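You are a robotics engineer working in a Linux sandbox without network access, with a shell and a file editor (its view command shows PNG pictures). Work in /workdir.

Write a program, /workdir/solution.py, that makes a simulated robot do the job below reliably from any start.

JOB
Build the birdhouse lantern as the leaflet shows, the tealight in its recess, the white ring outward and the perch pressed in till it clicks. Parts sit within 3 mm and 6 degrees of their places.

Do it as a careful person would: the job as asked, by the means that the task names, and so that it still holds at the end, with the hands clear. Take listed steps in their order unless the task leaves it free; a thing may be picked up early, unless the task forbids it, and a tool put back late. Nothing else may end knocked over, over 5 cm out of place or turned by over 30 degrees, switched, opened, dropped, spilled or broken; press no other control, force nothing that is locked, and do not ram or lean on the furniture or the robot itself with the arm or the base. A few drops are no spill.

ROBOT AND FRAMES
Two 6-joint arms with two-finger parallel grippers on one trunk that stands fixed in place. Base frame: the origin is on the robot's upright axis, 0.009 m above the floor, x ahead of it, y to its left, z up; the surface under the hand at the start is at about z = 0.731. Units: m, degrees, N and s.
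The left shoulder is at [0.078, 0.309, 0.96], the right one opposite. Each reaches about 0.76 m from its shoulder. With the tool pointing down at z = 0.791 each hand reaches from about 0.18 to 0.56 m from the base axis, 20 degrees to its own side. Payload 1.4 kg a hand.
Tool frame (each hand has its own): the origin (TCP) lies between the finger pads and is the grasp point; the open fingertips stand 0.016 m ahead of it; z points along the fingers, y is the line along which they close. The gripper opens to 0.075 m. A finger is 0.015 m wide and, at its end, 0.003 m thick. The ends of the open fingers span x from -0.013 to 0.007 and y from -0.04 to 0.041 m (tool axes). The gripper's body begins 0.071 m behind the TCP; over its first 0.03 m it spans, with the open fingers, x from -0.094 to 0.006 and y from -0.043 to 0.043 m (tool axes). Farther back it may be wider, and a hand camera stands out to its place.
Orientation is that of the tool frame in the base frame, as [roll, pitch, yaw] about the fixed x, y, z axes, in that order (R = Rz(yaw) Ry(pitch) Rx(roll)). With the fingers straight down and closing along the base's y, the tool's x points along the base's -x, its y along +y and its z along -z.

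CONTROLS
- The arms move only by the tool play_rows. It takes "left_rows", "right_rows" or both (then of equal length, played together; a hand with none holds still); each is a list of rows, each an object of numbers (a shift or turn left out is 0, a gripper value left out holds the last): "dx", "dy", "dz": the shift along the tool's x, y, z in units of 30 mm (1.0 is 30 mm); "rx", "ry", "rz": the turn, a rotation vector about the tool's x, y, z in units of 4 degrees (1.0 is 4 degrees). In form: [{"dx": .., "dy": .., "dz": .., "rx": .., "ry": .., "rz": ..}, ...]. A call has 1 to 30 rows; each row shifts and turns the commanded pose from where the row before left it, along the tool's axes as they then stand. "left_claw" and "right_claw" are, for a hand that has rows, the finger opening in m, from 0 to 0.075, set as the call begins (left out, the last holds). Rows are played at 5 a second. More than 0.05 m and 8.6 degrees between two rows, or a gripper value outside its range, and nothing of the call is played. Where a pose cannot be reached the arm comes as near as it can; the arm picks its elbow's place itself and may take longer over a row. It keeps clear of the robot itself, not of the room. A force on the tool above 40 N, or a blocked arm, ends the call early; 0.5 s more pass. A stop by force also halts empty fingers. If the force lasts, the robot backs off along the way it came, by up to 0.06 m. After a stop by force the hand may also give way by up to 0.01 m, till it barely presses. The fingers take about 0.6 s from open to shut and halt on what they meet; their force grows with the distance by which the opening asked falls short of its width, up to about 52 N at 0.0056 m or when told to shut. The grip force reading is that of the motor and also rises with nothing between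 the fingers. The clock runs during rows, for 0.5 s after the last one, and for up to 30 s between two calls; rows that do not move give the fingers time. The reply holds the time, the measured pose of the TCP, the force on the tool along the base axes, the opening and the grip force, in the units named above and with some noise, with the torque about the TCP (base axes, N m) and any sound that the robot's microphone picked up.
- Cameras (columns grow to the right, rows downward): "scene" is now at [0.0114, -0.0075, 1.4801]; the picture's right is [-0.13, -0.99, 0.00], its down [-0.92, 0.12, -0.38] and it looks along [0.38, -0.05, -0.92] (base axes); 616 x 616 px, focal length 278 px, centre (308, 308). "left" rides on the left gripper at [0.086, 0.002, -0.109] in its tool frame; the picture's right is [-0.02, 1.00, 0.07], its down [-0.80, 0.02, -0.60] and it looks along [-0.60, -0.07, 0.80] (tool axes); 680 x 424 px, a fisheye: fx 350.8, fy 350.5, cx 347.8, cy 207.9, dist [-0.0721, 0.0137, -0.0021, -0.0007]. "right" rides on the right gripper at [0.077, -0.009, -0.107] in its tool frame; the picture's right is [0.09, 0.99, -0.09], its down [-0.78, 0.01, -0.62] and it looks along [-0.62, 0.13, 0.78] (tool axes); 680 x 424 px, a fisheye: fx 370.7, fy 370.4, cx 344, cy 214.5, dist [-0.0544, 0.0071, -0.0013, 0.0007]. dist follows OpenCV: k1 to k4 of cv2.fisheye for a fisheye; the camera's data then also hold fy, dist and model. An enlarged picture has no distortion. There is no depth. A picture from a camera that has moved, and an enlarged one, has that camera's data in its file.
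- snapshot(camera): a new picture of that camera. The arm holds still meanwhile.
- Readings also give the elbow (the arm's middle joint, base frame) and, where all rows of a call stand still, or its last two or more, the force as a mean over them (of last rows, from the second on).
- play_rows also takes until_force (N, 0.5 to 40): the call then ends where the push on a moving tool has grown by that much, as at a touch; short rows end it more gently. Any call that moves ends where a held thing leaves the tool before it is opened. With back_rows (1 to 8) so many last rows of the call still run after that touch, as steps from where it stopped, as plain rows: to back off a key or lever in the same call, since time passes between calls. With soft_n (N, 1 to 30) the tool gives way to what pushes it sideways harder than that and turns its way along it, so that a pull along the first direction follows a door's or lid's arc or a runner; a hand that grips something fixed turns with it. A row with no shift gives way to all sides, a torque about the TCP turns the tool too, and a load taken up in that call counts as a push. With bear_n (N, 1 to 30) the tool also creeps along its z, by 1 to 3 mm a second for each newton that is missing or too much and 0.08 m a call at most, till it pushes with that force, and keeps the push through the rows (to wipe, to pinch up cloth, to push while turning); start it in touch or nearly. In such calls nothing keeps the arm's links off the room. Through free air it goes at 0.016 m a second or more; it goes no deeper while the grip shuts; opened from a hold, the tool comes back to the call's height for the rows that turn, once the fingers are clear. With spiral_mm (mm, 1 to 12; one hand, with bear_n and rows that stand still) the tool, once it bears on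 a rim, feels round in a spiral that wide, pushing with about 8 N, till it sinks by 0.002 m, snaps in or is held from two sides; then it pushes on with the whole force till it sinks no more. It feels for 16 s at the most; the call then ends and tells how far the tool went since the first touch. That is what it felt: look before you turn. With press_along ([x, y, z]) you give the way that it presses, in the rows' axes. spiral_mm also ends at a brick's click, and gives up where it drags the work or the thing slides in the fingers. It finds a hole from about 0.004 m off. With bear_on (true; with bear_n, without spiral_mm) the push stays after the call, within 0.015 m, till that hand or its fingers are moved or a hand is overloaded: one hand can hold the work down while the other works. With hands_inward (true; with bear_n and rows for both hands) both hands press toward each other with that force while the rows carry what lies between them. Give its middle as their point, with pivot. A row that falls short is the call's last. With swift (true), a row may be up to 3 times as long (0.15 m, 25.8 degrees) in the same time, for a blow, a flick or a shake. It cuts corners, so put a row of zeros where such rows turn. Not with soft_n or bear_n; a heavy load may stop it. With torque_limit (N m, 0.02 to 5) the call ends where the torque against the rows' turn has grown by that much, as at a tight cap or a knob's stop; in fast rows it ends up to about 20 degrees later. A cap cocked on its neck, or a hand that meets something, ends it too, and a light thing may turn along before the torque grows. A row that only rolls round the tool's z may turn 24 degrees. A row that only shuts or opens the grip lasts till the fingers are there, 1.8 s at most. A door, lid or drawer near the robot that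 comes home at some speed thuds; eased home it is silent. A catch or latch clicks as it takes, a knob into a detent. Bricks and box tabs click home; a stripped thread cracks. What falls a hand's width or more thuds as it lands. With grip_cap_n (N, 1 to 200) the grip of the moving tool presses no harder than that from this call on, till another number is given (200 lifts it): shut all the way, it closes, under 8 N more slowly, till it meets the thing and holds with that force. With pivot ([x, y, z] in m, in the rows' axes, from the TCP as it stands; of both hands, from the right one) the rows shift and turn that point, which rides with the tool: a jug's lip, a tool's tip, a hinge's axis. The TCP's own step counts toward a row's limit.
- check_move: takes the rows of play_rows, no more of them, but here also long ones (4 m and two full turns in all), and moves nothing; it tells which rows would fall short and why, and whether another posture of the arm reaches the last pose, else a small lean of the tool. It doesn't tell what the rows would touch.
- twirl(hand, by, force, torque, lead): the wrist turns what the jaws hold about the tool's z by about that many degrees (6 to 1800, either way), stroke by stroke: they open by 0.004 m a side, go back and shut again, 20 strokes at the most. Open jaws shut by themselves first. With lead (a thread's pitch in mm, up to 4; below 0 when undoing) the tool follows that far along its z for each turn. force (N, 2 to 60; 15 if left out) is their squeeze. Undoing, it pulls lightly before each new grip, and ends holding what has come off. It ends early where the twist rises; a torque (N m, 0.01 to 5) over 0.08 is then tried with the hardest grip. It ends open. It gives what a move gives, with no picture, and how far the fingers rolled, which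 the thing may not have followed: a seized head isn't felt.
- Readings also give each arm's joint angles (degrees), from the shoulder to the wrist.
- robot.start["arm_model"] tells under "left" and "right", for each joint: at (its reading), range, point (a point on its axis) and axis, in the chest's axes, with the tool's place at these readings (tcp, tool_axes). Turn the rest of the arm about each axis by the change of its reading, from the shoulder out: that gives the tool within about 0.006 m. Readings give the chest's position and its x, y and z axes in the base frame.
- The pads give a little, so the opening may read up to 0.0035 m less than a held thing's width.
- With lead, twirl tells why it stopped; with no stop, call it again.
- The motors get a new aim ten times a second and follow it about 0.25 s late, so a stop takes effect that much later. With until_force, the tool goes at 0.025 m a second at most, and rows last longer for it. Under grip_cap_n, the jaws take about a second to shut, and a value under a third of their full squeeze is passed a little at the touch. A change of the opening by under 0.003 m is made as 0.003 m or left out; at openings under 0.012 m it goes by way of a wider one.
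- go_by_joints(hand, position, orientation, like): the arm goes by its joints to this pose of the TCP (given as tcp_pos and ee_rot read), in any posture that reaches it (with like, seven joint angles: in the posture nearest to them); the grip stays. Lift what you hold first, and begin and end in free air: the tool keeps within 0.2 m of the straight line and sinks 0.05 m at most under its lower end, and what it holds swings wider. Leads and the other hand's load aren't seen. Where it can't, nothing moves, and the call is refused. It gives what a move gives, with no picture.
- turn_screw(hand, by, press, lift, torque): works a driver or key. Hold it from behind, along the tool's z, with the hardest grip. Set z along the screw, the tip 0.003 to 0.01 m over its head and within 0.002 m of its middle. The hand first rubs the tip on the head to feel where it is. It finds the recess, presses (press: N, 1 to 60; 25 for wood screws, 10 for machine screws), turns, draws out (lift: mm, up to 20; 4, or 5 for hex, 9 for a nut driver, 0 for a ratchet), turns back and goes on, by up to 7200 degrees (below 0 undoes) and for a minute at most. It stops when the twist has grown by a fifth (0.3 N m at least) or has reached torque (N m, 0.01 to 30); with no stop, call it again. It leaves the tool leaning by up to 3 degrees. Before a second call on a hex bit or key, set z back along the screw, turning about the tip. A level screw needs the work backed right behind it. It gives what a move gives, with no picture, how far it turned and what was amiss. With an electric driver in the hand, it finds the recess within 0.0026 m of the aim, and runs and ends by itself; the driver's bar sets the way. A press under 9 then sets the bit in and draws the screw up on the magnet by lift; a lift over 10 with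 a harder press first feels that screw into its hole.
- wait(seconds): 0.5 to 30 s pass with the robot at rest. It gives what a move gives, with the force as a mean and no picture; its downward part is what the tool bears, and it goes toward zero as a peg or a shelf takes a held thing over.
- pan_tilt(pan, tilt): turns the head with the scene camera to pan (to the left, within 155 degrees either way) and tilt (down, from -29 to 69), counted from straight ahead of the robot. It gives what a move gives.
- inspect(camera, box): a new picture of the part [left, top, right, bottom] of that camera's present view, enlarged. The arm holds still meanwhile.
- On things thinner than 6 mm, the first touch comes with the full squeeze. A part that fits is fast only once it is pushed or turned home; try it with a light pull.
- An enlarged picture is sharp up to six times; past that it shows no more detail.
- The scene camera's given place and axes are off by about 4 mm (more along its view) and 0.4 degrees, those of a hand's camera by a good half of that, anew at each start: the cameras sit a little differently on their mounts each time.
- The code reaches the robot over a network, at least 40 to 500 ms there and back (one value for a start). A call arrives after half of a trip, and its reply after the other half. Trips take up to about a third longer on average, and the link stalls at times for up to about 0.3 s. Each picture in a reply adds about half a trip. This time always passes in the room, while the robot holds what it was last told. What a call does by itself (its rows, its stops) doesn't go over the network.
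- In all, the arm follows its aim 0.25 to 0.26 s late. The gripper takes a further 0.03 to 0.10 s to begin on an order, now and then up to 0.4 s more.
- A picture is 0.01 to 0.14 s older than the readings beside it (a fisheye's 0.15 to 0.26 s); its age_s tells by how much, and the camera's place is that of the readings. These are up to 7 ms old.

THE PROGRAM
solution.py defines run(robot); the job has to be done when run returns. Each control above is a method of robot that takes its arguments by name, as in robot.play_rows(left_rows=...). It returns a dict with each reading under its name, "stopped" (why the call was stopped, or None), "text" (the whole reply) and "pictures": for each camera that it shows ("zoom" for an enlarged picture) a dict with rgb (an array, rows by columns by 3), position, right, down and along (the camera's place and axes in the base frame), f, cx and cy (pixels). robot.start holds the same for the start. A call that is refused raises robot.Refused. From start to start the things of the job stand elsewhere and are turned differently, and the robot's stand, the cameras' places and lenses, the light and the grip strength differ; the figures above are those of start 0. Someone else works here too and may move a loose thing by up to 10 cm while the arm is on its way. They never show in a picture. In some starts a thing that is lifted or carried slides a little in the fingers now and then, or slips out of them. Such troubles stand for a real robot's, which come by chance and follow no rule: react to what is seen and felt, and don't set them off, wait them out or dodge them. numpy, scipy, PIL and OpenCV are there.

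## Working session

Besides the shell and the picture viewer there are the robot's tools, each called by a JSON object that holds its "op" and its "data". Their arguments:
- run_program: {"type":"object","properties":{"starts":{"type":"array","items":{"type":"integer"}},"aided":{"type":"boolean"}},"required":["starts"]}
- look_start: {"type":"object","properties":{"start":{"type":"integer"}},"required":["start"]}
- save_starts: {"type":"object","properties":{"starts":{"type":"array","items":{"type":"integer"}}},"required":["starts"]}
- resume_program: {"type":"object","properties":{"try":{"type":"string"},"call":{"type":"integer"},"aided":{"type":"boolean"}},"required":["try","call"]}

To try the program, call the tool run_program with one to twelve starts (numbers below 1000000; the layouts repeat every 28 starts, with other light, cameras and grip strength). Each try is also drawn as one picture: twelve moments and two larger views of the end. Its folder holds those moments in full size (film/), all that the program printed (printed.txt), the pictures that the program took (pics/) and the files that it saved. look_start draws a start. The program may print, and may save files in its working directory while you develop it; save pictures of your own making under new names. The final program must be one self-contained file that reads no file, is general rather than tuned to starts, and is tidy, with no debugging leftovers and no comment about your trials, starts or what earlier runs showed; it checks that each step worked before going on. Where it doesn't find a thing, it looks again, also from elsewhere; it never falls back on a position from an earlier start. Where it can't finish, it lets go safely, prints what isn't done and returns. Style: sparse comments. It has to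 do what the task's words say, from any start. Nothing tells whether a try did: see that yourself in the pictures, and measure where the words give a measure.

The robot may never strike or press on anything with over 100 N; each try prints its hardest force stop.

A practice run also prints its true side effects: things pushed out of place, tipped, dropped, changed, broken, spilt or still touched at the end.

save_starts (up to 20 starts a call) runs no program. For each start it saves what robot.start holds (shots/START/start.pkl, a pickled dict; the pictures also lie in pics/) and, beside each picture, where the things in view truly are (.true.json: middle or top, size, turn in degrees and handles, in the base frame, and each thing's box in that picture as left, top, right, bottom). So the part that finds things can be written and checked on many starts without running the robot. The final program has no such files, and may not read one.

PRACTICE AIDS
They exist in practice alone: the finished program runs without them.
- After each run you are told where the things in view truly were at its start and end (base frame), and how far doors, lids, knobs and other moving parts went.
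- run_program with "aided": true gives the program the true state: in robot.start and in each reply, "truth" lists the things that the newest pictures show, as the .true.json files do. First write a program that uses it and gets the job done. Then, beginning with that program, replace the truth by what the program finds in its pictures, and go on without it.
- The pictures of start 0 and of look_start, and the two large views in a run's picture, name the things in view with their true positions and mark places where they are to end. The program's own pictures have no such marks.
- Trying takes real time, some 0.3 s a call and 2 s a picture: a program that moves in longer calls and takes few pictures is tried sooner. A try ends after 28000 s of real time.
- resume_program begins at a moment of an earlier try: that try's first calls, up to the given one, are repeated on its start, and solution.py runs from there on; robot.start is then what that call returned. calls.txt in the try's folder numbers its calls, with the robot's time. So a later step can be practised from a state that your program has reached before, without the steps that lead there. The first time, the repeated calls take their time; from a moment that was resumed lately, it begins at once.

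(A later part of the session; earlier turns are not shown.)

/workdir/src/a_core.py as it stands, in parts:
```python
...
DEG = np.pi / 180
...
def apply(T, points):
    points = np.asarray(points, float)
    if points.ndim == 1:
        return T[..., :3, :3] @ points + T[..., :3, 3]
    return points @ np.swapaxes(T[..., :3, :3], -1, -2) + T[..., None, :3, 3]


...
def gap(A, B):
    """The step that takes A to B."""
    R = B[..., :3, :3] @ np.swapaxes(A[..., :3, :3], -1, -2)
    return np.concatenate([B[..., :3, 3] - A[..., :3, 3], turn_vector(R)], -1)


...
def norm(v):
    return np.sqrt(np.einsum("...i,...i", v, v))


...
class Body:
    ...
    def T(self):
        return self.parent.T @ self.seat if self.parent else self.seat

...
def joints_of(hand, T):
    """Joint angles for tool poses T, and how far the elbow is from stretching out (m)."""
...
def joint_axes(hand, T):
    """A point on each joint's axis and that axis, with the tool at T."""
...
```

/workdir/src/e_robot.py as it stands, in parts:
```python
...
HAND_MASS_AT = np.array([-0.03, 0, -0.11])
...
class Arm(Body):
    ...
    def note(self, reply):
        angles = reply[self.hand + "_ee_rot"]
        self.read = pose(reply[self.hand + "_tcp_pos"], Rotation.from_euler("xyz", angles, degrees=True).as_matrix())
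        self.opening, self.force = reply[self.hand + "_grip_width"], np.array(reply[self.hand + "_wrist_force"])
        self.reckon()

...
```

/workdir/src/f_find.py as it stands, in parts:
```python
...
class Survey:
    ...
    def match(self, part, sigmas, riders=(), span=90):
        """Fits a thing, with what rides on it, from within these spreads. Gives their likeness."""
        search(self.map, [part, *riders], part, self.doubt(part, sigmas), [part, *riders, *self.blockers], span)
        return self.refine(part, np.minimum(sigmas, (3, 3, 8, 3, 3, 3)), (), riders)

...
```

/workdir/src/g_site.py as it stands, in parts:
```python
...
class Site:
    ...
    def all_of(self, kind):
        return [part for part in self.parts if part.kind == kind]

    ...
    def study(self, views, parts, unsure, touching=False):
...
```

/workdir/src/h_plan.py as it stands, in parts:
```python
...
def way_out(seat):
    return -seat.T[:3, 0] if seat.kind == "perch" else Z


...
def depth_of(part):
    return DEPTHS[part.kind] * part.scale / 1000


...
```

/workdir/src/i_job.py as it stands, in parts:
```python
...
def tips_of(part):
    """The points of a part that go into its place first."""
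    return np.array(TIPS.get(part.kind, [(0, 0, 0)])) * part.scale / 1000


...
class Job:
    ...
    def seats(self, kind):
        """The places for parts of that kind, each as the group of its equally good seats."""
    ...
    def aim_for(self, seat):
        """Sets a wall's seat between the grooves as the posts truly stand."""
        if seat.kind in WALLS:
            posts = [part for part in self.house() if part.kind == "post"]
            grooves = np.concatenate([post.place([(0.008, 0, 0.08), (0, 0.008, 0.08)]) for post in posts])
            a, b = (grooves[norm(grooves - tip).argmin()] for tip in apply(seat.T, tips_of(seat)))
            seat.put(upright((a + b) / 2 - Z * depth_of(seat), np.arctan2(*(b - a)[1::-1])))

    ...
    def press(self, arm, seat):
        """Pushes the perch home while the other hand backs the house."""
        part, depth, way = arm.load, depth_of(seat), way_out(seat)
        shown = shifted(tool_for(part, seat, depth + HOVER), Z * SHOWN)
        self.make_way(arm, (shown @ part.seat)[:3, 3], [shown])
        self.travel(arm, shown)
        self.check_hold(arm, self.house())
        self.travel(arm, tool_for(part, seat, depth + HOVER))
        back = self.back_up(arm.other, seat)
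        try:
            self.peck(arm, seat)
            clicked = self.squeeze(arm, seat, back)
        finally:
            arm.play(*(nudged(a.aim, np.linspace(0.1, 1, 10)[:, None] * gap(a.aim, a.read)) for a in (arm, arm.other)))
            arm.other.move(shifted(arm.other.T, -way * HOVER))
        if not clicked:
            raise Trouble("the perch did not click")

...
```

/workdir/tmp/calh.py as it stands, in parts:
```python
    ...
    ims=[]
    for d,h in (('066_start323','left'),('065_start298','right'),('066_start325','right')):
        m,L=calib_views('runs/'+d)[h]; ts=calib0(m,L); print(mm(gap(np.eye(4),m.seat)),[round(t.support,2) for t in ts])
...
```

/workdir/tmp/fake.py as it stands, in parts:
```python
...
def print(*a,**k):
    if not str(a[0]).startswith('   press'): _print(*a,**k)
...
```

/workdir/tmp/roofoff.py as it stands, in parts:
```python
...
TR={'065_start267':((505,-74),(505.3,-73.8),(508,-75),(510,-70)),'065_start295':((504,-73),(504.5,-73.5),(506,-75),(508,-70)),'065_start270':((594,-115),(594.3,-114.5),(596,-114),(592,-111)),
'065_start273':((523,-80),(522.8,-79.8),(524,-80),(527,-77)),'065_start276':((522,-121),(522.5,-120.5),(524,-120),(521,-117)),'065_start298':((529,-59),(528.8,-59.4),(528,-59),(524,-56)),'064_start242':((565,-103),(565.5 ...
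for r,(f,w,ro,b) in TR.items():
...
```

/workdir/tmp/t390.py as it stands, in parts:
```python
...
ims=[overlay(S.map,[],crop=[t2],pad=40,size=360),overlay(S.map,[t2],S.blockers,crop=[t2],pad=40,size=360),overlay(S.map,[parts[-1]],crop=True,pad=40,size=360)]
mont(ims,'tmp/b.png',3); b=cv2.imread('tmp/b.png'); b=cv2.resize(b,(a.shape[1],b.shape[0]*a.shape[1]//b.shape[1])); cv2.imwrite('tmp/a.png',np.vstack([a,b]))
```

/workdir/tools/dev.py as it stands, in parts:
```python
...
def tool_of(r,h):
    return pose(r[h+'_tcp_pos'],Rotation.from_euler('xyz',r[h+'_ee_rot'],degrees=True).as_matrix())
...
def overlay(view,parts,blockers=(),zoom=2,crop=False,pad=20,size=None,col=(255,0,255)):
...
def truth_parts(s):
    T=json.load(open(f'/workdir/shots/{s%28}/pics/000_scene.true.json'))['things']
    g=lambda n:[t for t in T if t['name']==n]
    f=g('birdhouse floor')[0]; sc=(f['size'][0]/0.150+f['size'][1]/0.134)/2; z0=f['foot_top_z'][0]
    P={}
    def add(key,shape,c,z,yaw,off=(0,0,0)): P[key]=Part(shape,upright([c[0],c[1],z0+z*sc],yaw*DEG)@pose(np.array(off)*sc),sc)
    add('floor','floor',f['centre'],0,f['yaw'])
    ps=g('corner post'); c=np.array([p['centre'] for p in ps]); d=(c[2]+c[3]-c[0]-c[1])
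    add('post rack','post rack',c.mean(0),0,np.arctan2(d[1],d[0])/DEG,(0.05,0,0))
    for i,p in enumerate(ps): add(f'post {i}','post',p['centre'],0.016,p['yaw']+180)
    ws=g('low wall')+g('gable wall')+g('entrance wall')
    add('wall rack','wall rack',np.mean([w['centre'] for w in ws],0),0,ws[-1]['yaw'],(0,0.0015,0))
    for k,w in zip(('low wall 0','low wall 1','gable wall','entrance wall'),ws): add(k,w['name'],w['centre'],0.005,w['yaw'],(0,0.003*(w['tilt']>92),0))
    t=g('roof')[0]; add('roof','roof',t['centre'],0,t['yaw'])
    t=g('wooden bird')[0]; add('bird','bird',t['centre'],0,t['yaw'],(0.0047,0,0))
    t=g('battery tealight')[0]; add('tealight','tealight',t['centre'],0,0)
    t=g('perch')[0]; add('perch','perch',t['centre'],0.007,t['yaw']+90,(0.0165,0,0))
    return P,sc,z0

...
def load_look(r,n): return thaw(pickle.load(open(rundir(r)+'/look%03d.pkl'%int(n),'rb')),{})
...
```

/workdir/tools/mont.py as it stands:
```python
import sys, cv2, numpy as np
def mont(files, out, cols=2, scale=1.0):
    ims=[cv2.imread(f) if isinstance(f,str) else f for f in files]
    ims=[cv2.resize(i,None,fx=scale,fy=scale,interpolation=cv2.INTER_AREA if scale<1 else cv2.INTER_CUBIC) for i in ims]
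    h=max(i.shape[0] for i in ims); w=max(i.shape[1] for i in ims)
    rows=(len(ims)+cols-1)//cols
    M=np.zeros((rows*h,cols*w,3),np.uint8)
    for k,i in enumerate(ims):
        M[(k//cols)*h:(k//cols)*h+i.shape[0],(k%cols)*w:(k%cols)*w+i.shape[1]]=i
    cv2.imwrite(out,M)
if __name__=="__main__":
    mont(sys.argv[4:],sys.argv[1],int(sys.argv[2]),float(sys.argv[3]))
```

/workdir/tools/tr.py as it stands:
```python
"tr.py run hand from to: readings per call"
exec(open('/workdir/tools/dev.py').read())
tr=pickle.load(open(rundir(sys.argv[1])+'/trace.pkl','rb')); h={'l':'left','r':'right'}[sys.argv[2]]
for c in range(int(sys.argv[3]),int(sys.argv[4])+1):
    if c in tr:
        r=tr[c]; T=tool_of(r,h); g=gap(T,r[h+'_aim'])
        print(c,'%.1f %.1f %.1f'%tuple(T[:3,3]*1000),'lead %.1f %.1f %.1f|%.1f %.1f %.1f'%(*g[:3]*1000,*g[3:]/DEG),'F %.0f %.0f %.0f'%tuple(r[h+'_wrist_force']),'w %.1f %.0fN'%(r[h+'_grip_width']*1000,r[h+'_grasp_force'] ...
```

```bash
cd /workdir && cat > tmp/peck.py <<'E'
exec(open('/workdir/tools/dev.py').read())
import re
d=sys.argv[1]; tr=pickle.load(open(f'runs/{d}/trace.pkl','rb')); C={int(m[1]):(int(m[2]),m[3]) for l in open(f'runs/{d}/log.txt') if (m:=re.match(r' L(\d+) c(\d+) (\w*)',l))}
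for n in range(int(sys.argv[2]),int(sys.argv[3])+1):
    job,a=load_look(d,n); s=job.site; arm,=[x for x in s.arms if x.load]; p=arm.load
    s.reckon_=s.reckon; s.study(*a)
    seat=min((x for g in job.seats(p.kind) for x in g),key=lambda x:norm(gap(x.T,p.T))); job.aim_for(seat); w=way_out(seat); F=np.column_stack([np.cross(Z,w),Z,w]) if p.kind=='perch' else seat.T[:3,:3]
    miss=lambda:'%.1f,%.1f,%.1f'%tuple(((apply(p.T,tips_of(p))-apply(seat.T,tips_of(p))).mean(0)-w*depth_of(seat))@F*1000)
    if n==int(sys.argv[2]):
        pts,axes=joint_axes(arm.hand,arm.read); tip=apply(p.T,tips_of(p)).mean(0)
        print('q',(joints_of(arm.hand,arm.read)[0]/DEG).round(),'levers mm',((np.cross(apply(arm.read,HAND_MASS_AT)-pts,-Z)*axes).sum(1)*1000).round()[3:],'tip per deg',(np.cross(axes,tip-pts)@F*DEG*1000).round(1)[3:].tolist())
    out=['L%d %s [%s]'%(n,C[n][1],miss())]
    for c in range(C[n][0]+1,C[n+1][0]):
        if c in tr: arm.note(tr[c]); out.append(miss())
    print(*out)
E
grep -n "PLAN.*perch" -A2 runs/068_start369/log.txt | cut -c1-60; python3 tmp/peck.py 068_start369 99 119; python3 tmp/peck.py 068_start389 126 133; sed -n 190,272p src/a_core.py
```

```text
164:PLAN c505 t1104 cpu89 perch 6.3 right [[-33.0, 0.0, 0.0]
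165- L90 c510 sr per92 r[-1.5 -0.7 0.3 | -0.2 0.3 -0.4] per[
166- L91 c512 r per90
--
171:PLAN c527 t1139 cpu91 perch 3.3 right [[-33.0, 0.0, 0.0]
172- L95 c531 sr per92 per[0.5 0.4 -0.0 | -0.0 -0.0 -0.3]
173- L96 c533 r per92
q [ 15.  54.  -1. -82.  55. -37.] levers mm [ 38. -45.  12.] tip per deg [[-0.9, -0.2, -2.7], [0.7, 2.6, -1.8], [-0.7, -1.2, 0.1]]
L99 slr [0.9,1.9,22.3] 0.9,1.9,22.3 0.9,1.9,22.3 0.1,-2.9,3.8 -0.1,-0.2,5.0
L100 slr [-0.3,-0.8,4.5] -0.6,-0.4,0.3 0.9,0.8,2.0 0.7,0.8,1.7 -0.5,-0.0,3.2 -0.9,0.1,1.9 -0.2,0.3,1.0 0.4,-0.8,-3.6
L101 lr [1.5,-2.0,-0.4] 2.3,0.3,2.2 0.1,-0.2,4.9
L102 slr [0.0,0.7,3.5] -0.9,-1.0,0.4 -0.7,-0.8,0.8 -0.3,-0.2,1.3 -0.4,1.1,0.9 -0.2,1.1,0.8 -0.3,1.6,2.8 0.5,-2.0,-3.6
L103 lr [0.4,-4.2,0.0] 1.1,-0.4,1.8 0.5,-0.6,5.7 -0.7,-0.9,4.0 0.3,0.8,5.6
L104 slr [-0.6,0.5,3.9] -0.7,0.3,2.1 -0.0,0.2,0.3 0.1,0.9,1.5 0.1,0.9,1.5 0.1,0.9,1.5 -0.5,-0.3,2.5 -1.2,-0.7,-4.0
L105 lr [0.0,-2.8,1.0] 0.4,-0.1,2.0 0.0,-2.1,2.7 1.2,0.9,5.1 0.7,0.8,5.2
L106 slr [-0.9,-0.1,2.7] -0.6,0.3,2.1 -0.4,0.8,2.9 -0.1,0.2,0.3 -0.3,1.6,2.4 0.6,1.7,1.7 -0.3,1.2,0.8 0.1,-0.7,-4.6
L107 lr [1.0,-2.4,0.4] 1.1,0.8,1.6 -0.5,-0.9,2.9 0.5,0.2,5.5 -0.1,-1.1,4.1
L108 slr [-1.1,-1.0,2.2] -0.0,2.6,4.3 0.2,1.7,1.1 0.1,2.5,2.1 0.0,2.5,1.2 -0.5,1.8,1.0 -1.3,1.7,1.7 -1.0,0.2,-4.2
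L109 lr [-0.5,-1.5,0.2] 0.1,1.2,2.6 -0.7,-0.8,2.3 -0.3,-0.2,4.9
L110 slr [-1.5,-0.1,2.4] -0.3,1.4,3.6 -0.2,-0.4,1.4 -0.1,-2.0,-3.9
L111 lr [0.2,-3.2,-0.6] 0.7,-0.1,2.5 -0.8,-0.8,4.2 -0.0,0.5,3.3 -1.0,0.8,4.5
L112 slr [-0.8,0.3,1.0] 0.8,2.3,2.7 0.5,0.8,2.1 1.2,-0.1,-0.4 1.2,0.3,2.2 1.0,1.0,1.6 1.0,1.5,-4.2
L113 lr [1.5,0.2,-0.8] 2.6,3.4,2.5 0.7,0.4,5.0 -0.1,-0.9,4.4 -1.0,-0.4,5.2
L114 slr [-1.7,0.1,3.2] -2.1,0.1,-0.1 -1.3,0.3,1.7 -2.0,1.7,2.3 -1.8,0.4,-0.1 -1.2,2.4,3.4 -2.2,0.2,0.4 -2.1,0.4,-3.5
L115 lr [-1.9,-1.1,0.1] -0.9,2.4,3.2 0.3,0.0,5.3
L116 slr [-1.7,0.1,5.0] -0.7,-0.7,0.8 0.3,0.2,2.2 -0.2,0.7,-0.4 0.1,1.9,2.1 -1.0,1.0,2.6 -0.4,0.7,1.1 -0.0,0.0,-3.1
L117 lr [0.5,-2.2,0.5] 1.2,1.5,3.2 -0.1,-2.1,2.2 0.5,-0.2,5.5
L118 slr [0.3,-0.5,2.2] -0.8,1.8,3.0 -0.6,0.1,2.1 -0.7,-0.4,0.3 0.2,0.2,0.7 -0.1,2.2,2.2 -0.5,1.1,1.0 -0.1,0.6,-6.3
L119 lr [0.1,0.3,-5.4] 0.7,1.1,-8.7 0.4,1.5,-9.1
q [   2.   55.    5. -107.   39.  -61.] levers mm [ 76. -31.  12.] tip per deg [[-1.6, -1.5, -1.8], [-0.4, 2.0, -2.6], [-0.8, -1.3, -0.1]]
L126 slr [0.0,1.0,22.0] 0.0,1.0,22.0 -0.5,-3.4,3.9 -0.1,-0.3,4.9
L127 slr [-0.0,-0.9,3.5] 0.5,0.2,2.6 0.2,0.5,0.7 -0.0,0.6,0.9 1.3,1.6,3.2 -0.2,0.2,2.1 -0.7,-0.6,0.6 1.1,-0.9,-4.5
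L128 lr [-0.2,-1.4,-0.8] 0.9,0.8,0.8 -0.6,-0.1,4.5
L129 slr [-0.4,0.7,1.0] 0.1,0.3,2.3 0.7,0.3,2.8 0.6,-0.2,1.5 -1.5,-1.8,-0.8 -0.3,1.4,1.6 0.1,1.4,1.5 -0.3,-1.0,-4.9
L130 lr [-1.5,-2.5,-0.2] 1.1,1.9,2.4 -0.6,-0.2,4.0 0.1,0.5,4.5
L131 slr [0.1,0.2,3.9] 0.6,0.7,2.8 0.4,0.2,1.4 0.8,-2.2,-4.9
L132 lr [0.4,-3.8,-1.4] 1.3,-2.2,-4.3
L133 lr [-0.5,-2.4,-2.7] -0.1,-1.5,-6.3 -1.1,-1.3,-8.4
    """A point on each joint's axis and that axis, with the tool at T."""
    q = joints_of(hand, T)[0]
    shoulder, elbow, wrist, knuckle = arm_points(hand, q)
    across = turn(Z * q[0]) @ Y
    side = turn(Z * q[0]) @ turn(Y * q[1:4].sum()) @ X
    return (np.array([arm_base(hand), shoulder, elbow, wrist, knuckle, knuckle]),
            np.array([Z, across, across, across, side, -T[:3, 2]]))


def joint_moves(hand, T):
    """The step of the tool at T for a turn of each joint."""
    points, axes = joint_axes(hand, T)
    return np.c_[np.cross(axes, T[:3, 3] - points), axes]


def lead_for(hand, T, force):
    """The step by which the command has to lead the tool at T for it to push with that force."""
    moves = joint_moves(hand, T)
    return (moves[:, :3] @ force / JOINT_STIFFNESS) @ moves


def joint_room(hand, T):
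    """How far the poses T are inside the arm's range, as an angle; below 0 where out of reach."""
    q, slack = joints_of(hand, T)
    room = np.minimum(q - JOINT_LOW, JOINT_HIGH - q).min(-1)
    return np.minimum(room, (slack - 0.002) * 8)


# ---------------------------------------------------------------- cameras

OPPONENT = np.array([[0.33, 0.34, 0.33], [0.9, -0.9, 0], [0.45, 0.45, -0.9]], np.float32).T


class View(Body):
    """A picture with its lens and the pose of its camera."""

    def __init__(self, rgb, seat, f, centre, dist=None, parent=None):
        super().__init__(seat, parent)
        self.rgb, self.f, self.centre, self.dist = rgb, np.ones(2) * f, np.asarray(centre, float), dist
        self.size = np.array(rgb.shape[1::-1])
        self.colours = cv2.GaussianBlur(rgb.astype(np.float32), (0, 0), 0.6) @ OPPONENT

    @classmethod
    def of(cls, picture):
        axes = np.column_stack([picture["right"], picture["down"], picture["along"]])
        return cls(np.ascontiguousarray(picture["rgb"], np.uint8), pose(picture["position"], turn(turn_vector(axes))),
                   (picture["f"], picture.get("fy", picture["f"])), (picture["cx"] - 0.5, picture["cy"] - 0.5),
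                   picture["dist"] if picture.get("model") == "fisheye" else None)

    def shrunk(self, factor):
        rgb = cv2.resize(self.rgb, None, fx=factor, fy=factor, interpolation=cv2.INTER_AREA)
        return View(rgb, np.eye(4), self.f * factor, (self.centre + 0.5) * factor - 0.5, self.dist, self)

    def project(self, points):
        local = apply(inverse(self.T), points)
        flat = local[..., :2] / np.maximum(local[..., 2:], 1e-4)
        if self.dist is not None:
            r = np.maximum(norm(flat), 1e-9)
            a = np.arctan(r)
            flat = flat * (a * np.polyval([*self.dist[::-1], 1], a * a) / r)[..., None]
        return flat * self.f + self.centre

    def rays(self, uv):
        flat = (np.asarray(uv, float) - self.centre) / self.f
        if self.dist is not None:
            a = r = np.maximum(norm(flat), 1e-9)
            for _ in range(8):
                a = r / np.polyval([*self.dist[::-1], 1], a * a)
            flat = flat * (np.tan(np.minimum(a, 1.5)) / r)[..., None]
        return unit(np.concatenate([flat, np.ones_like(flat[..., :1])], -1)) @ self.T[:3, :3].T

    def on_level(self, uv, z):
        rays = self.rays(uv)
        return self.origin + rays * ((z - self.origin[2]) / rays[..., 2])[..., None]

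    def sees(self, points, margin=0):
        uv = self.project(points)
        ahead = unit(points - self.origin) @ self.T[:3, 2] > 0.55
        return np.all((uv >= margin) & (uv <= self.size - 1 - margin), -1) & ahead

    def density(self, point):
        """Pixels to the metre at that point."""
        return self.f[0] / norm(point - self.origin)
```

```bash
cd /workdir && grep -B16 "did not click" runs/066_start319/log.txt | sed -E 's/ (pos|low|tea|flo|gab)[0-9]+//g' | cut -c1-170; grep -B12 "snap" runs/065_start298/log.txt | grep "^ L" | sed -E 's/ (pos|low|tea|flo|gab)[0-9]+//g' | cut -c1-170
cat > tmp/pv2.py <<'E'
exec(open('/workdir/tools/dev.py').read())
import re
ims=[]
for d,key in (('066_start319','did not click'),('065_start298','snap'),('065_start276','snap')):
    t=open(f'runs/{d}/log.txt').read(); ns=[int(x) for x in re.findall(r'\n L(\d+)',t[:t.index(key)])]
    for n in (ns[-4],ns[-1]):
        job,a=load_look(d,n); s=job.site; s.study(*a); p,=s.all_of('perch')
        ims+=[overlay(v,[p,*s.all_of('entrance wall')],[*s.things,*s.arms],size=330) for v in a[0]]
mont(ims,'tmp/a.png',4)
E
python3 tmp/pv2.py
```

```text
  grip c596 0.0 mm 42.7 N
 L105 c600 slr ent91 per*81 l[0.1 1.6 1.4 | 0.1 -0.3 0.3] r[0.6 1.9 0.8 | -0.0 0.6 -0.8]
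   miss [-1.8, 1.3, 23.2] [0.4, 0.6, -0.4] [0, 2, 1]
 L106 c608 slr ent82 per*82 r[0.2 -1.5 -0.6 | -0.1 0.0 -0.3]
   miss [0.3, -0.6, 5.2] [0.0, -0.1, -0.2] [-1, 0, 4]
 L107 c613 lr ent85 per*85
   miss [-0.3, -0.5, -4.8] [0.3, -0.1, 0.4] [-1, 2, 6]
 L108 c617 lr ent83 per*85 l[-1.5 0.0 -0.8 | -0.1 0.2 0.5]
   miss [-0.3, 0.3, -5.2] [0.1, 1.3, 0.0] [0, 0, 4]
 L109 c622 lr ent83 per*83 l[-4.3 1.0 -1.2 | 0.3 0.6 0.7] r[2.8 -0.5 0.7 | -0.4 -0.9 0.6]
   miss [-0.2, -1.0, -5.0] [-0.1, 2.8, -0.6] [-2, 2, 16]
 L110 c627 lr ent88 per*63 l[-6.0 2.3 -1.8 | 0.5 0.9 1.0] r[4.6 -1.1 1.2 | -0.5 -1.3 0.6] flo[-0.4 -1.3 -0.0 | 0.0 -0.0 -2.5]
   miss [-0.3, -3.6, -5.6] [-0.2, 2.8, 0.0] [-1, 2, 24]
 L111 c632 lr ent87 per*46 l[-7.4 3.7 -2.7 | 0.9 1.2 0.8] r[8.1 -3.3 2.5 | -0.5 -1.7 -0.0]
   miss [-1.0, -8.7, -6.1] [-1.0, 2.2, -0.1] [-3, 7, 35]
  !c633 stopped in row 1 (left hand): the arm was blocked; the commanded pose is now the measured one
Setback: the perch did not click
 L105 c629 lr ent84
 L106 c632 l ent51 flo[1.5 0.5 -0.0 | -0.0 0.0 -0.4]
 L107 c636 l ent37
 L108 c640 l ent43 l[1.8 2.2 -0.7 | 0.8 -0.8 -0.0]
 L109 c644 l ent46 l[2.1 3.4 -0.4 | 0.8 -0.7 -0.0]
 L110 c648 l ent51 l[3.4 5.6 -0.5 | 0.7 -0.6 0.3] flo[-0.9 -1.3 -0.0 | -0.0 -0.0 0.7]
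```

View /workdir/tmp/a.png

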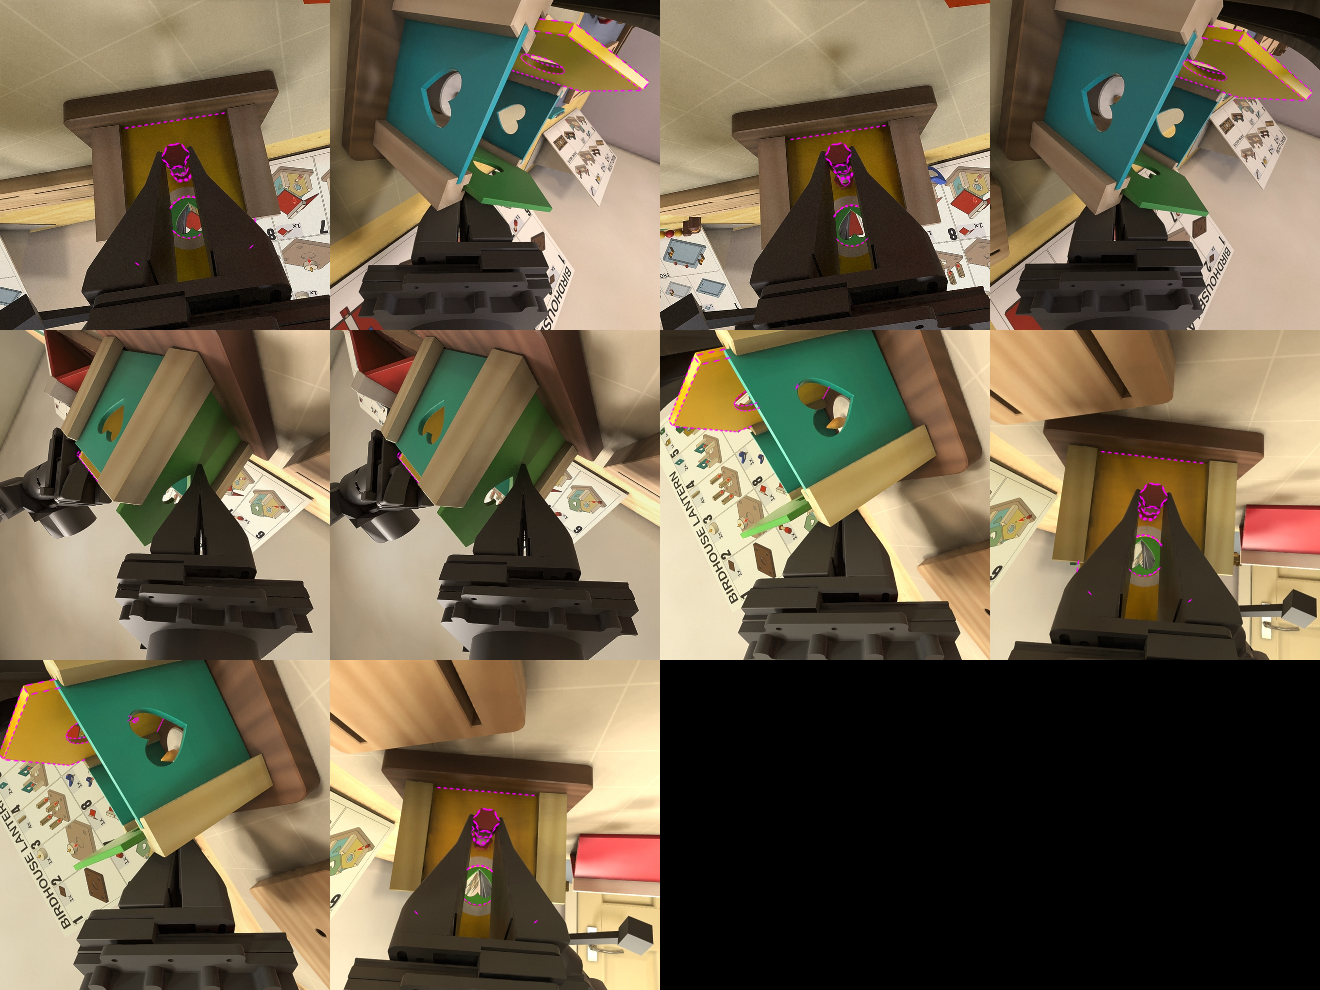

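```bash
cd /workdir && sed -n '343,348p' runs/068_start389/log.txt | cut -c1-260; tail -9 runs/068_start389/log.txt | cut -c1-200; python3 tools/tr.py 068_start389 l 886 889;  python3 tools/tr.py 068_start389 l 890 894; python3 tools/tr.py 068_start389 l 1088 1100; python3 tools/tr.py 068_start389 l 1318 1328; sed -n '/    def safety/,$p' src/h_plan.py
```

```text
   miss [1.3, -7.2, 4.3] [-2.3, -1.7, 0.5] [-1, -1, 1]
Setback: the perch does not go in
Setback: the left arm met something on its way
  !c1097 left hand out of reach, : row 2 (row 2: joint 4 at its end (1 is at the shoulder); short by 0.01 m and 0.0 degrees)
Setback: the left arm met something on its way
HUNT c1106 bird / 18 92 None [407.  56. 739.] lean 90  2s
  !c1315 stopped in row 5 (right hand): the force on the tool changed by as much as was asked; the commanded pose now lies on the row's line, as far along as the tool got
 L198 c1319 lr flo89 gab68 ent51 low28 low79 pos68 pos84 pos95 pos73 per*52 r[0.3 -1.4 -2.1 | -0.1 1.2 -0.7] flo[-1.2 0.4 0.0 | -0.0 -0.0 -0.4]
   miss [1.1, -4.8, 4.2] [-2.5, -0.2, 0.5] [3, 0, 5]
Setback: the perch does not go in
Setback: the left arm met something on its way
TROUBLE the left arm met something on its way
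ASIDE c1326 perch
UNDONE ['perch', 'roof', 'bird']
END calls 1336 scale 1.077 level 0.7315
886 426.4 -13.4 815.5 lead -46.4 308.7 109.4|28.3 -49.1 -53.6 F -1 0 2 w 0.0 34N
890 441.6 -29.4 815.7 lead -15.0 15.8 -1.6|0.1 0.1 0.1 F -2 2 2 w 0.0 34N
891 440.2 -29.1 812.5 lead 0.3 0.2 -0.1|0.1 -0.3 0.3 F -1 0 0 w 0.0 34N
892 440.2 -29.1 812.5 lead -1.0 1.0 -1.9|0.3 0.1 0.5 F 0 0 -1 w 0.0 34N
893 440.2 -29.1 812.5 lead -1.0 1.0 -1.9|0.3 0.1 0.5 F -1 1 -1 w 0.0 34N
1088 420.5 -14.6 786.4 lead 18.7 -13.5 24.2|-4.4 -7.0 0.5 F 0 1 1 w 0.0 34N
1091 420.5 -14.6 786.4 lead 18.7 -13.5 24.2|-4.4 -7.0 0.5 F -1 -1 0 w 0.0 34N
1092 409.7 -8.2 776.5 lead 29.5 -19.9 34.1|-6.3 -11.0 0.7 F -0 -0 3 w 0.0 34N
1093 386.9 12.7 770.3 lead 33.6 -27.3 16.1|-3.8 -6.0 0.3 F 2 -2 -2 w 0.0 35N
1094 386.9 12.7 770.3 lead 17.4 -12.4 15.3|-3.8 -6.0 0.3 F 1 -2 -2 w 0.0 34N
1095 386.4 12.9 770.0 lead 17.9 -12.6 15.6|-3.8 -6.1 0.3 F 1 -1 -2 w 0.0 34N
1096 105.2 520.9 1102.0 lead 299.1 -520.6 -316.4|-36.2 -37.6 -67.7 F 0 1 -1 w 0.0 34N
1097 109.5 519.1 1141.8 lead -23.1 6.2 -94.8|-4.5 -6.3 0.9 F -1 -0 -3 w 0.0 34N
1098 85.5 523.7 1046.4 lead 24.0 -4.6 95.4|4.6 6.0 -1.5 F 0 2 2 w 0.0 34N
1099 85.6 523.6 1046.4 lead 0.5 1.2 0.4|0.1 -0.3 -0.4 F 0 2 1 w 0.0 34N
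1320 401.0 4.8 788.6 lead 16.3 -12.1 23.1|-4.0 -5.7 0.4 F 0 0 1 w 0.0 34N
1321 390.4 13.1 776.5 lead 26.9 -20.4 35.2|-6.2 -9.3 0.8 F 0 0 3 w 0.0 35N
1322 368.8 34.4 770.0 lead 32.2 -29.6 18.6|-3.8 -5.5 -0.0 F 1 -1 -3 w 0.0 34N
1323 368.8 34.4 770.0 lead 16.3 -14.3 18.3|-3.8 -5.6 -0.0 F 1 -2 -3 w 0.0 35N
1324 368.7 34.4 770.0 lead 16.4 -14.3 18.3|-3.8 -5.6 -0.0 F 2 -2 -3 w 0.0 35N
1325 101.0 521.5 1090.2 lead 284.1 -501.4 -301.9|-35.2 -38.3 -68.7 F 0 -1 -2 w 0.0 35N
1326 100.3 520.7 1090.8 lead -14.5 4.8 -43.5|-4.0 -5.3 0.3 F 0 -0 2 w 12.0 0N
1327 300.0 302.4 937.2 lead -214.2 223.1 110.1|-18.9 29.4 146.5 F 0 -1 1 w 12.0 0N
1328 299.9 302.4 937.2 lead 2.2 -2.9 -6.3|-2.9 -4.3 0.1 F -0 1 1 w 12.0 0N
    def safety(self, arm, path, end):
        """By how much the path keeps more than the wanted distance, which is less near its ends."""
        dense = np.concatenate([nudged(path[:-1], gap(path[:-1], path[1:]) * t)[:, None] for t in (0, 0.5)], 1)
        dense = np.concatenate([dense.reshape(-1, 4, 4), path[-1:]])
        T = nudged(dense, np.linspace(gap(path[0], arm.T), gap(path[-1], end), len(dense)))
        gaps = self.clearance(arm, T)
        travelled = np.r_[0, np.cumsum(norm(gap(T[:-1], T[1:]) * np.repeat([1, 0.06], 3)))]
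        first, last = np.minimum(gaps, 0.7 * gaps)[[0, -1]]
        wanted = np.minimum(first + 0.15 * travelled, last + 0.15 * (travelled[-1] - travelled))
        wanted = np.minimum(wanted - 0.003, 0.03)
        return (gaps - wanted).min() - 0.02 * (gaps < np.minimum(wanted, 0.003)).any()

    def lookout(self, arm, focus, stations):
        """A pose out of the other arm's way from which the arm's camera sees the focus."""
        side, eye = SIDE[arm.hand], self.site.head.origin
        swing, out, up, veer, roll = grid(np.arange(0, 81, 16) * DEG * side, (0.17, 0.24, 0.32), (-0.04, 0.02, 0.09),
                                          (-0.5, 0, 0.5), np.arange(0, 360, 30) * DEG).T
        points = arm_base(arm.hand) + np.c_[out * np.cos(swing), out * np.sin(swing), up]
        z = unit(focus - points)
        y = unit(np.cross(Z, z))
        R = np.stack([np.cross(y, z), y, z], -1) @ turn(roll[:, None] * Z) @ turn(veer[:, None] * X + 0.35 * Y)
        T = np.concatenate([[arm.T], pose(points, R)])
        cost = posture_cost(arm.hand, T) + 2 * norm(T[:, :3, 3] - focus) + np.r_[-0.4, abs(veer)]
        sight = unit(apply(inverse(T), focus) - arm.lens.seat[:3, 3])
        cost += 5 * ((sight[:, 0] < -0.5) | (sight[:, 0] > -0.12) | (sight[:, 2] < 0.75))
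        T, cost = T[np.isfinite(cost)], cost[np.isfinite(cost)]
        lenses = apply(T, arm.lens.seat[:3, 3])
        cost += np.any([part.hides(focus + 0 * lenses, lenses) for part in self.site.parts], 0)
        middles, radii = hand_balls(WIDE_OPEN)
        few, (limbs, girths) = (radii > 0.005) | (np.arange(len(radii)) % 5 == 0), limb_balls(arm.hand, T)
        points, radii = np.concatenate([apply(T, middles[few]), limbs[:, 4:]], 1), np.r_[radii[few], girths[4:]]
        others = np.concatenate([apply(stations, middles[few]), limb_balls(arm.other.hand, stations)[0][:, 7:]], 1)
        cost += 4 * shortfall((KDTree(others.reshape(-1, 3)).query(points)[0] - radii).min(1), 0.06, 0.16)
        cost += 3 * shortfall((self.distance(points, self.site.things) - radii).min(1), 0.02, 0.045)
        for ray in unit(np.r_[stations[:, :3, 3], [focus]] - eye):
            cost += 0.6 * shortfall((norm(np.cross(points - eye, ray)) - radii).min(1) + 0.05, 0, 0.12)
        if not np.isfinite(cost.min()):
            raise Trouble(f"no free place for the {arm.hand} hand")
        return T[cost.argmin()]


@functools.cache
def meeting_poses(hand):
    """Tool poses at which this hand can offer a part to the other."""
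    side = SIDE[hand]
    options = grid((0.32, 0.4), [0], (0.96, 1.03), np.arange(20, 140, 20) * -side, range(-20, 61, 20), range(0, 360, 30))
    T = pose(options[:, :3], attitudes(*options[:, 3:].T))
    return T[(posture_cost(hand, T) < 0.5) & (apply(T, -WRIST_TO_TCP)[:, 1] * side > 0.07)]


def joint_path(hand, postures):
    """Tool poses along straight lines between the postures, no farther apart than a row may be."""
    path = [tool_at(hand, postures[:1])]
    for a, b in zip(postures, postures[1:]):
        poses = tool_at(hand, np.linspace(a, b, 13))
        steps = gap(poses[:-1], poses[1:]) * 12
        count = int(np.ceil(max(norm(steps[:, :3]).max() / 0.04, norm(steps[:, 3:]).max() / (7.5 * DEG)) - 1e-6))
        if count:
            path.append(tool_at(hand, np.linspace(a, b, count + 1)[1:]))
    return np.concatenate(path + [tool_at(hand, postures[-1:])])
```

```bash
cd /workdir && cat > tmp/idle.py <<'E'
exec(open('/workdir/tools/dev.py').read())
import re
n=0
for d in sorted(glob.glob('runs/06[3568]_start*')):
    tr=pickle.load(open(d+'/trace.pkl','rb')); cs=sorted(tr); out=[]
    for l in open(d+'/log.txt'):
        if m:=re.match(r'  !c(\d+) .*?(stopped in row \d+ \((\w+) hand\): (.{22})|(\w+) hand out of reach)',l):
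            c=int(m[1]); h={'left':'right','right':'left'}[m[3] or m[5]]; p=cs[cs.index(c)-1]; q=cs[min(cs.index(c)+1,len(cs)-1)]
            g=gap(tool_of(tr[p],h),tool_of(tr[c],h)); out.append('%s%.1f/%.1f'%((m[4] or 'xxxxReach')[4].upper(),g[2]*1000,norm(g[3:])/DEG))
    if out: print(d[5:],*out[:16])
E
python3 tmp/idle.py; grep -h "stopped in row" runs/06[0-8]*/log.txt | sed -E 's/.*hand\): //' | sort | uniq -c
```

```text
063_start213 F0.0/0.1 F0.0/0.0 F-0.1/0.1 F-0.1/0.0 F0.0/0.1 F0.0/0.1 F-0.1/0.1 F0.0/0.1
063_start230 F0.0/0.1 F-0.1/0.1 R0.0/0.0 F0.1/0.0
063_start239 F0.2/0.0 F0.0/0.0
063_start242 F0.0/0.0 F-0.1/0.0
063_start245 F0.1/0.0 F0.0/0.0 F0.0/0.0 F0.0/0.0 F0.0/0.0 F-0.1/0.1 F0.0/0.0 F-0.1/0.1 F-0.1/0.0 F0.0/0.0
063_start248 F0.1/0.0 F0.0/0.0 F0.0/0.0 F0.0/0.0 F0.0/0.0 F0.0/0.0 F0.0/0.0 F0.0/0.0 F0.0/0.0 F0.0/0.0 F0.0/0.0 R0.0/0.0 F-0.2/0.0 F-0.1/0.1 F0.0/0.0
065_start258 A0.1/0.0 R0.0/0.0 R0.0/0.0
065_start267 F0.0/0.1 F-0.1/0.1
065_start270 F-0.1/0.1 F0.1/0.1 F0.0/0.0 F0.0/0.0 F-0.1/0.0 F0.0/0.1 F0.0/0.0
065_start273 F-0.2/0.1 F0.0/0.0 F-0.4/0.1 F-0.2/0.0 F-0.1/0.0
065_start276 F-0.1/0.0 F0.0/0.1 F0.0/0.0 F-0.2/0.1
065_start295 F0.0/0.1 F0.0/0.0 F0.0/0.0 F0.0/0.0 F-0.3/0.1
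065_start298 H0.1/0.1 F-0.1/0.1 F0.0/0.0 F0.0/0.0 F0.0/0.0 F0.0/0.0 F-0.3/0.1
066_start314 F0.0/0.1 F0.0/0.0 F-0.2/0.1 F0.0/0.0 F0.0/0.0 F-0.1/0.0 F0.0/0.0 F-0.2/0.1
066_start319 F-0.1/0.0 F0.0/0.0 F0.0/0.0 F0.1/0.1 F0.0/0.1 F-0.1/0.0 F-0.1/0.1 F0.0/0.0 F0.0/0.0 A2.8/4.2 F-0.5/0.1
066_start323 F0.1/0.1 F0.0/0.0 F0.0/0.0 F0.1/0.1 H0.0/0.0 H0.0/0.0
066_start325 F0.0/0.0 F0.0/0.0 F0.0/0.0 F0.0/0.0 F0.0/0.1 F0.0/0.0 F0.1/0.0
066_start326 F0.1/0.0 F0.0/0.0 F0.0/0.0 F-0.1/0.0 F-0.1/0.0 F0.0/0.0
066_start329 F0.1/0.1 F0.0/0.0 F0.0/0.0 F0.0/0.0 F0.0/0.0 F0.0/0.0 F0.0/0.1 F-0.1/0.1
066_start332 F-0.1/0.1 F-0.1/0.1 F0.0/0.1 F-0.1/0.0 F0.0/0.0 F0.0/0.0
068_start323 F0.1/0.1 F0.0/0.0
068_start368 F-0.1/0.0 F0.0/0.0 F0.0/0.0 F0.0/0.0 F0.0/0.0 F0.0/0.0 F0.0/0.0 F0.0/0.0 F-0.1/0.1 F0.0/0.0 F0.0/0.0 F0.0/0.0 F0.0/0.0 F0.1/0.1
068_start369 F0.0/0.0 F0.0/0.0 F0.0/0.0 F-0.1/0.1 F0.0/0.1 F0.0/0.0
068_start375 F0.0/0.0 F-0.2/0.1 F0.1/0.0 F0.0/0.0 F-0.1/0.0 F0.0/0.0 F0.0/0.0 F0.0/0.0 F-0.1/0.1 F0.0/0.1 F0.0/0.0 F0.0/0.0
068_start381 F0.1/0.0 F0.0/0.0 F0.0/0.0 F0.0/0.1
068_start389 F0.1/0.1 F-0.1/0.1 F0.0/0.0 F0.0/0.0 F0.0/0.0 F0.0/0.0 F0.0/0.0 F0.1/0.0 F-0.1/0.0 F0.0/0.0 H0.0/0.0 F-1.0/0.3 F-3.1/0.9 F-1.2/0.4 F-2.1/0.7 F-2.3/0.7
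      2 the arm was blocked; the commanded pose is now the measured one
    274 the force on the tool changed by as much as was asked; the commanded pose now lies on the row's line, as far along as the tool got
      1 the force on the tool passed its limit at 41 N (the readings are from after the stop); the commanded pose is now the measured one
      1 the force on the tool passed its limit at 42 N (the readings are from after the stop); the commanded pose is now the measured one
      7 the held thing left the tool; the commanded pose is now the measured one
```

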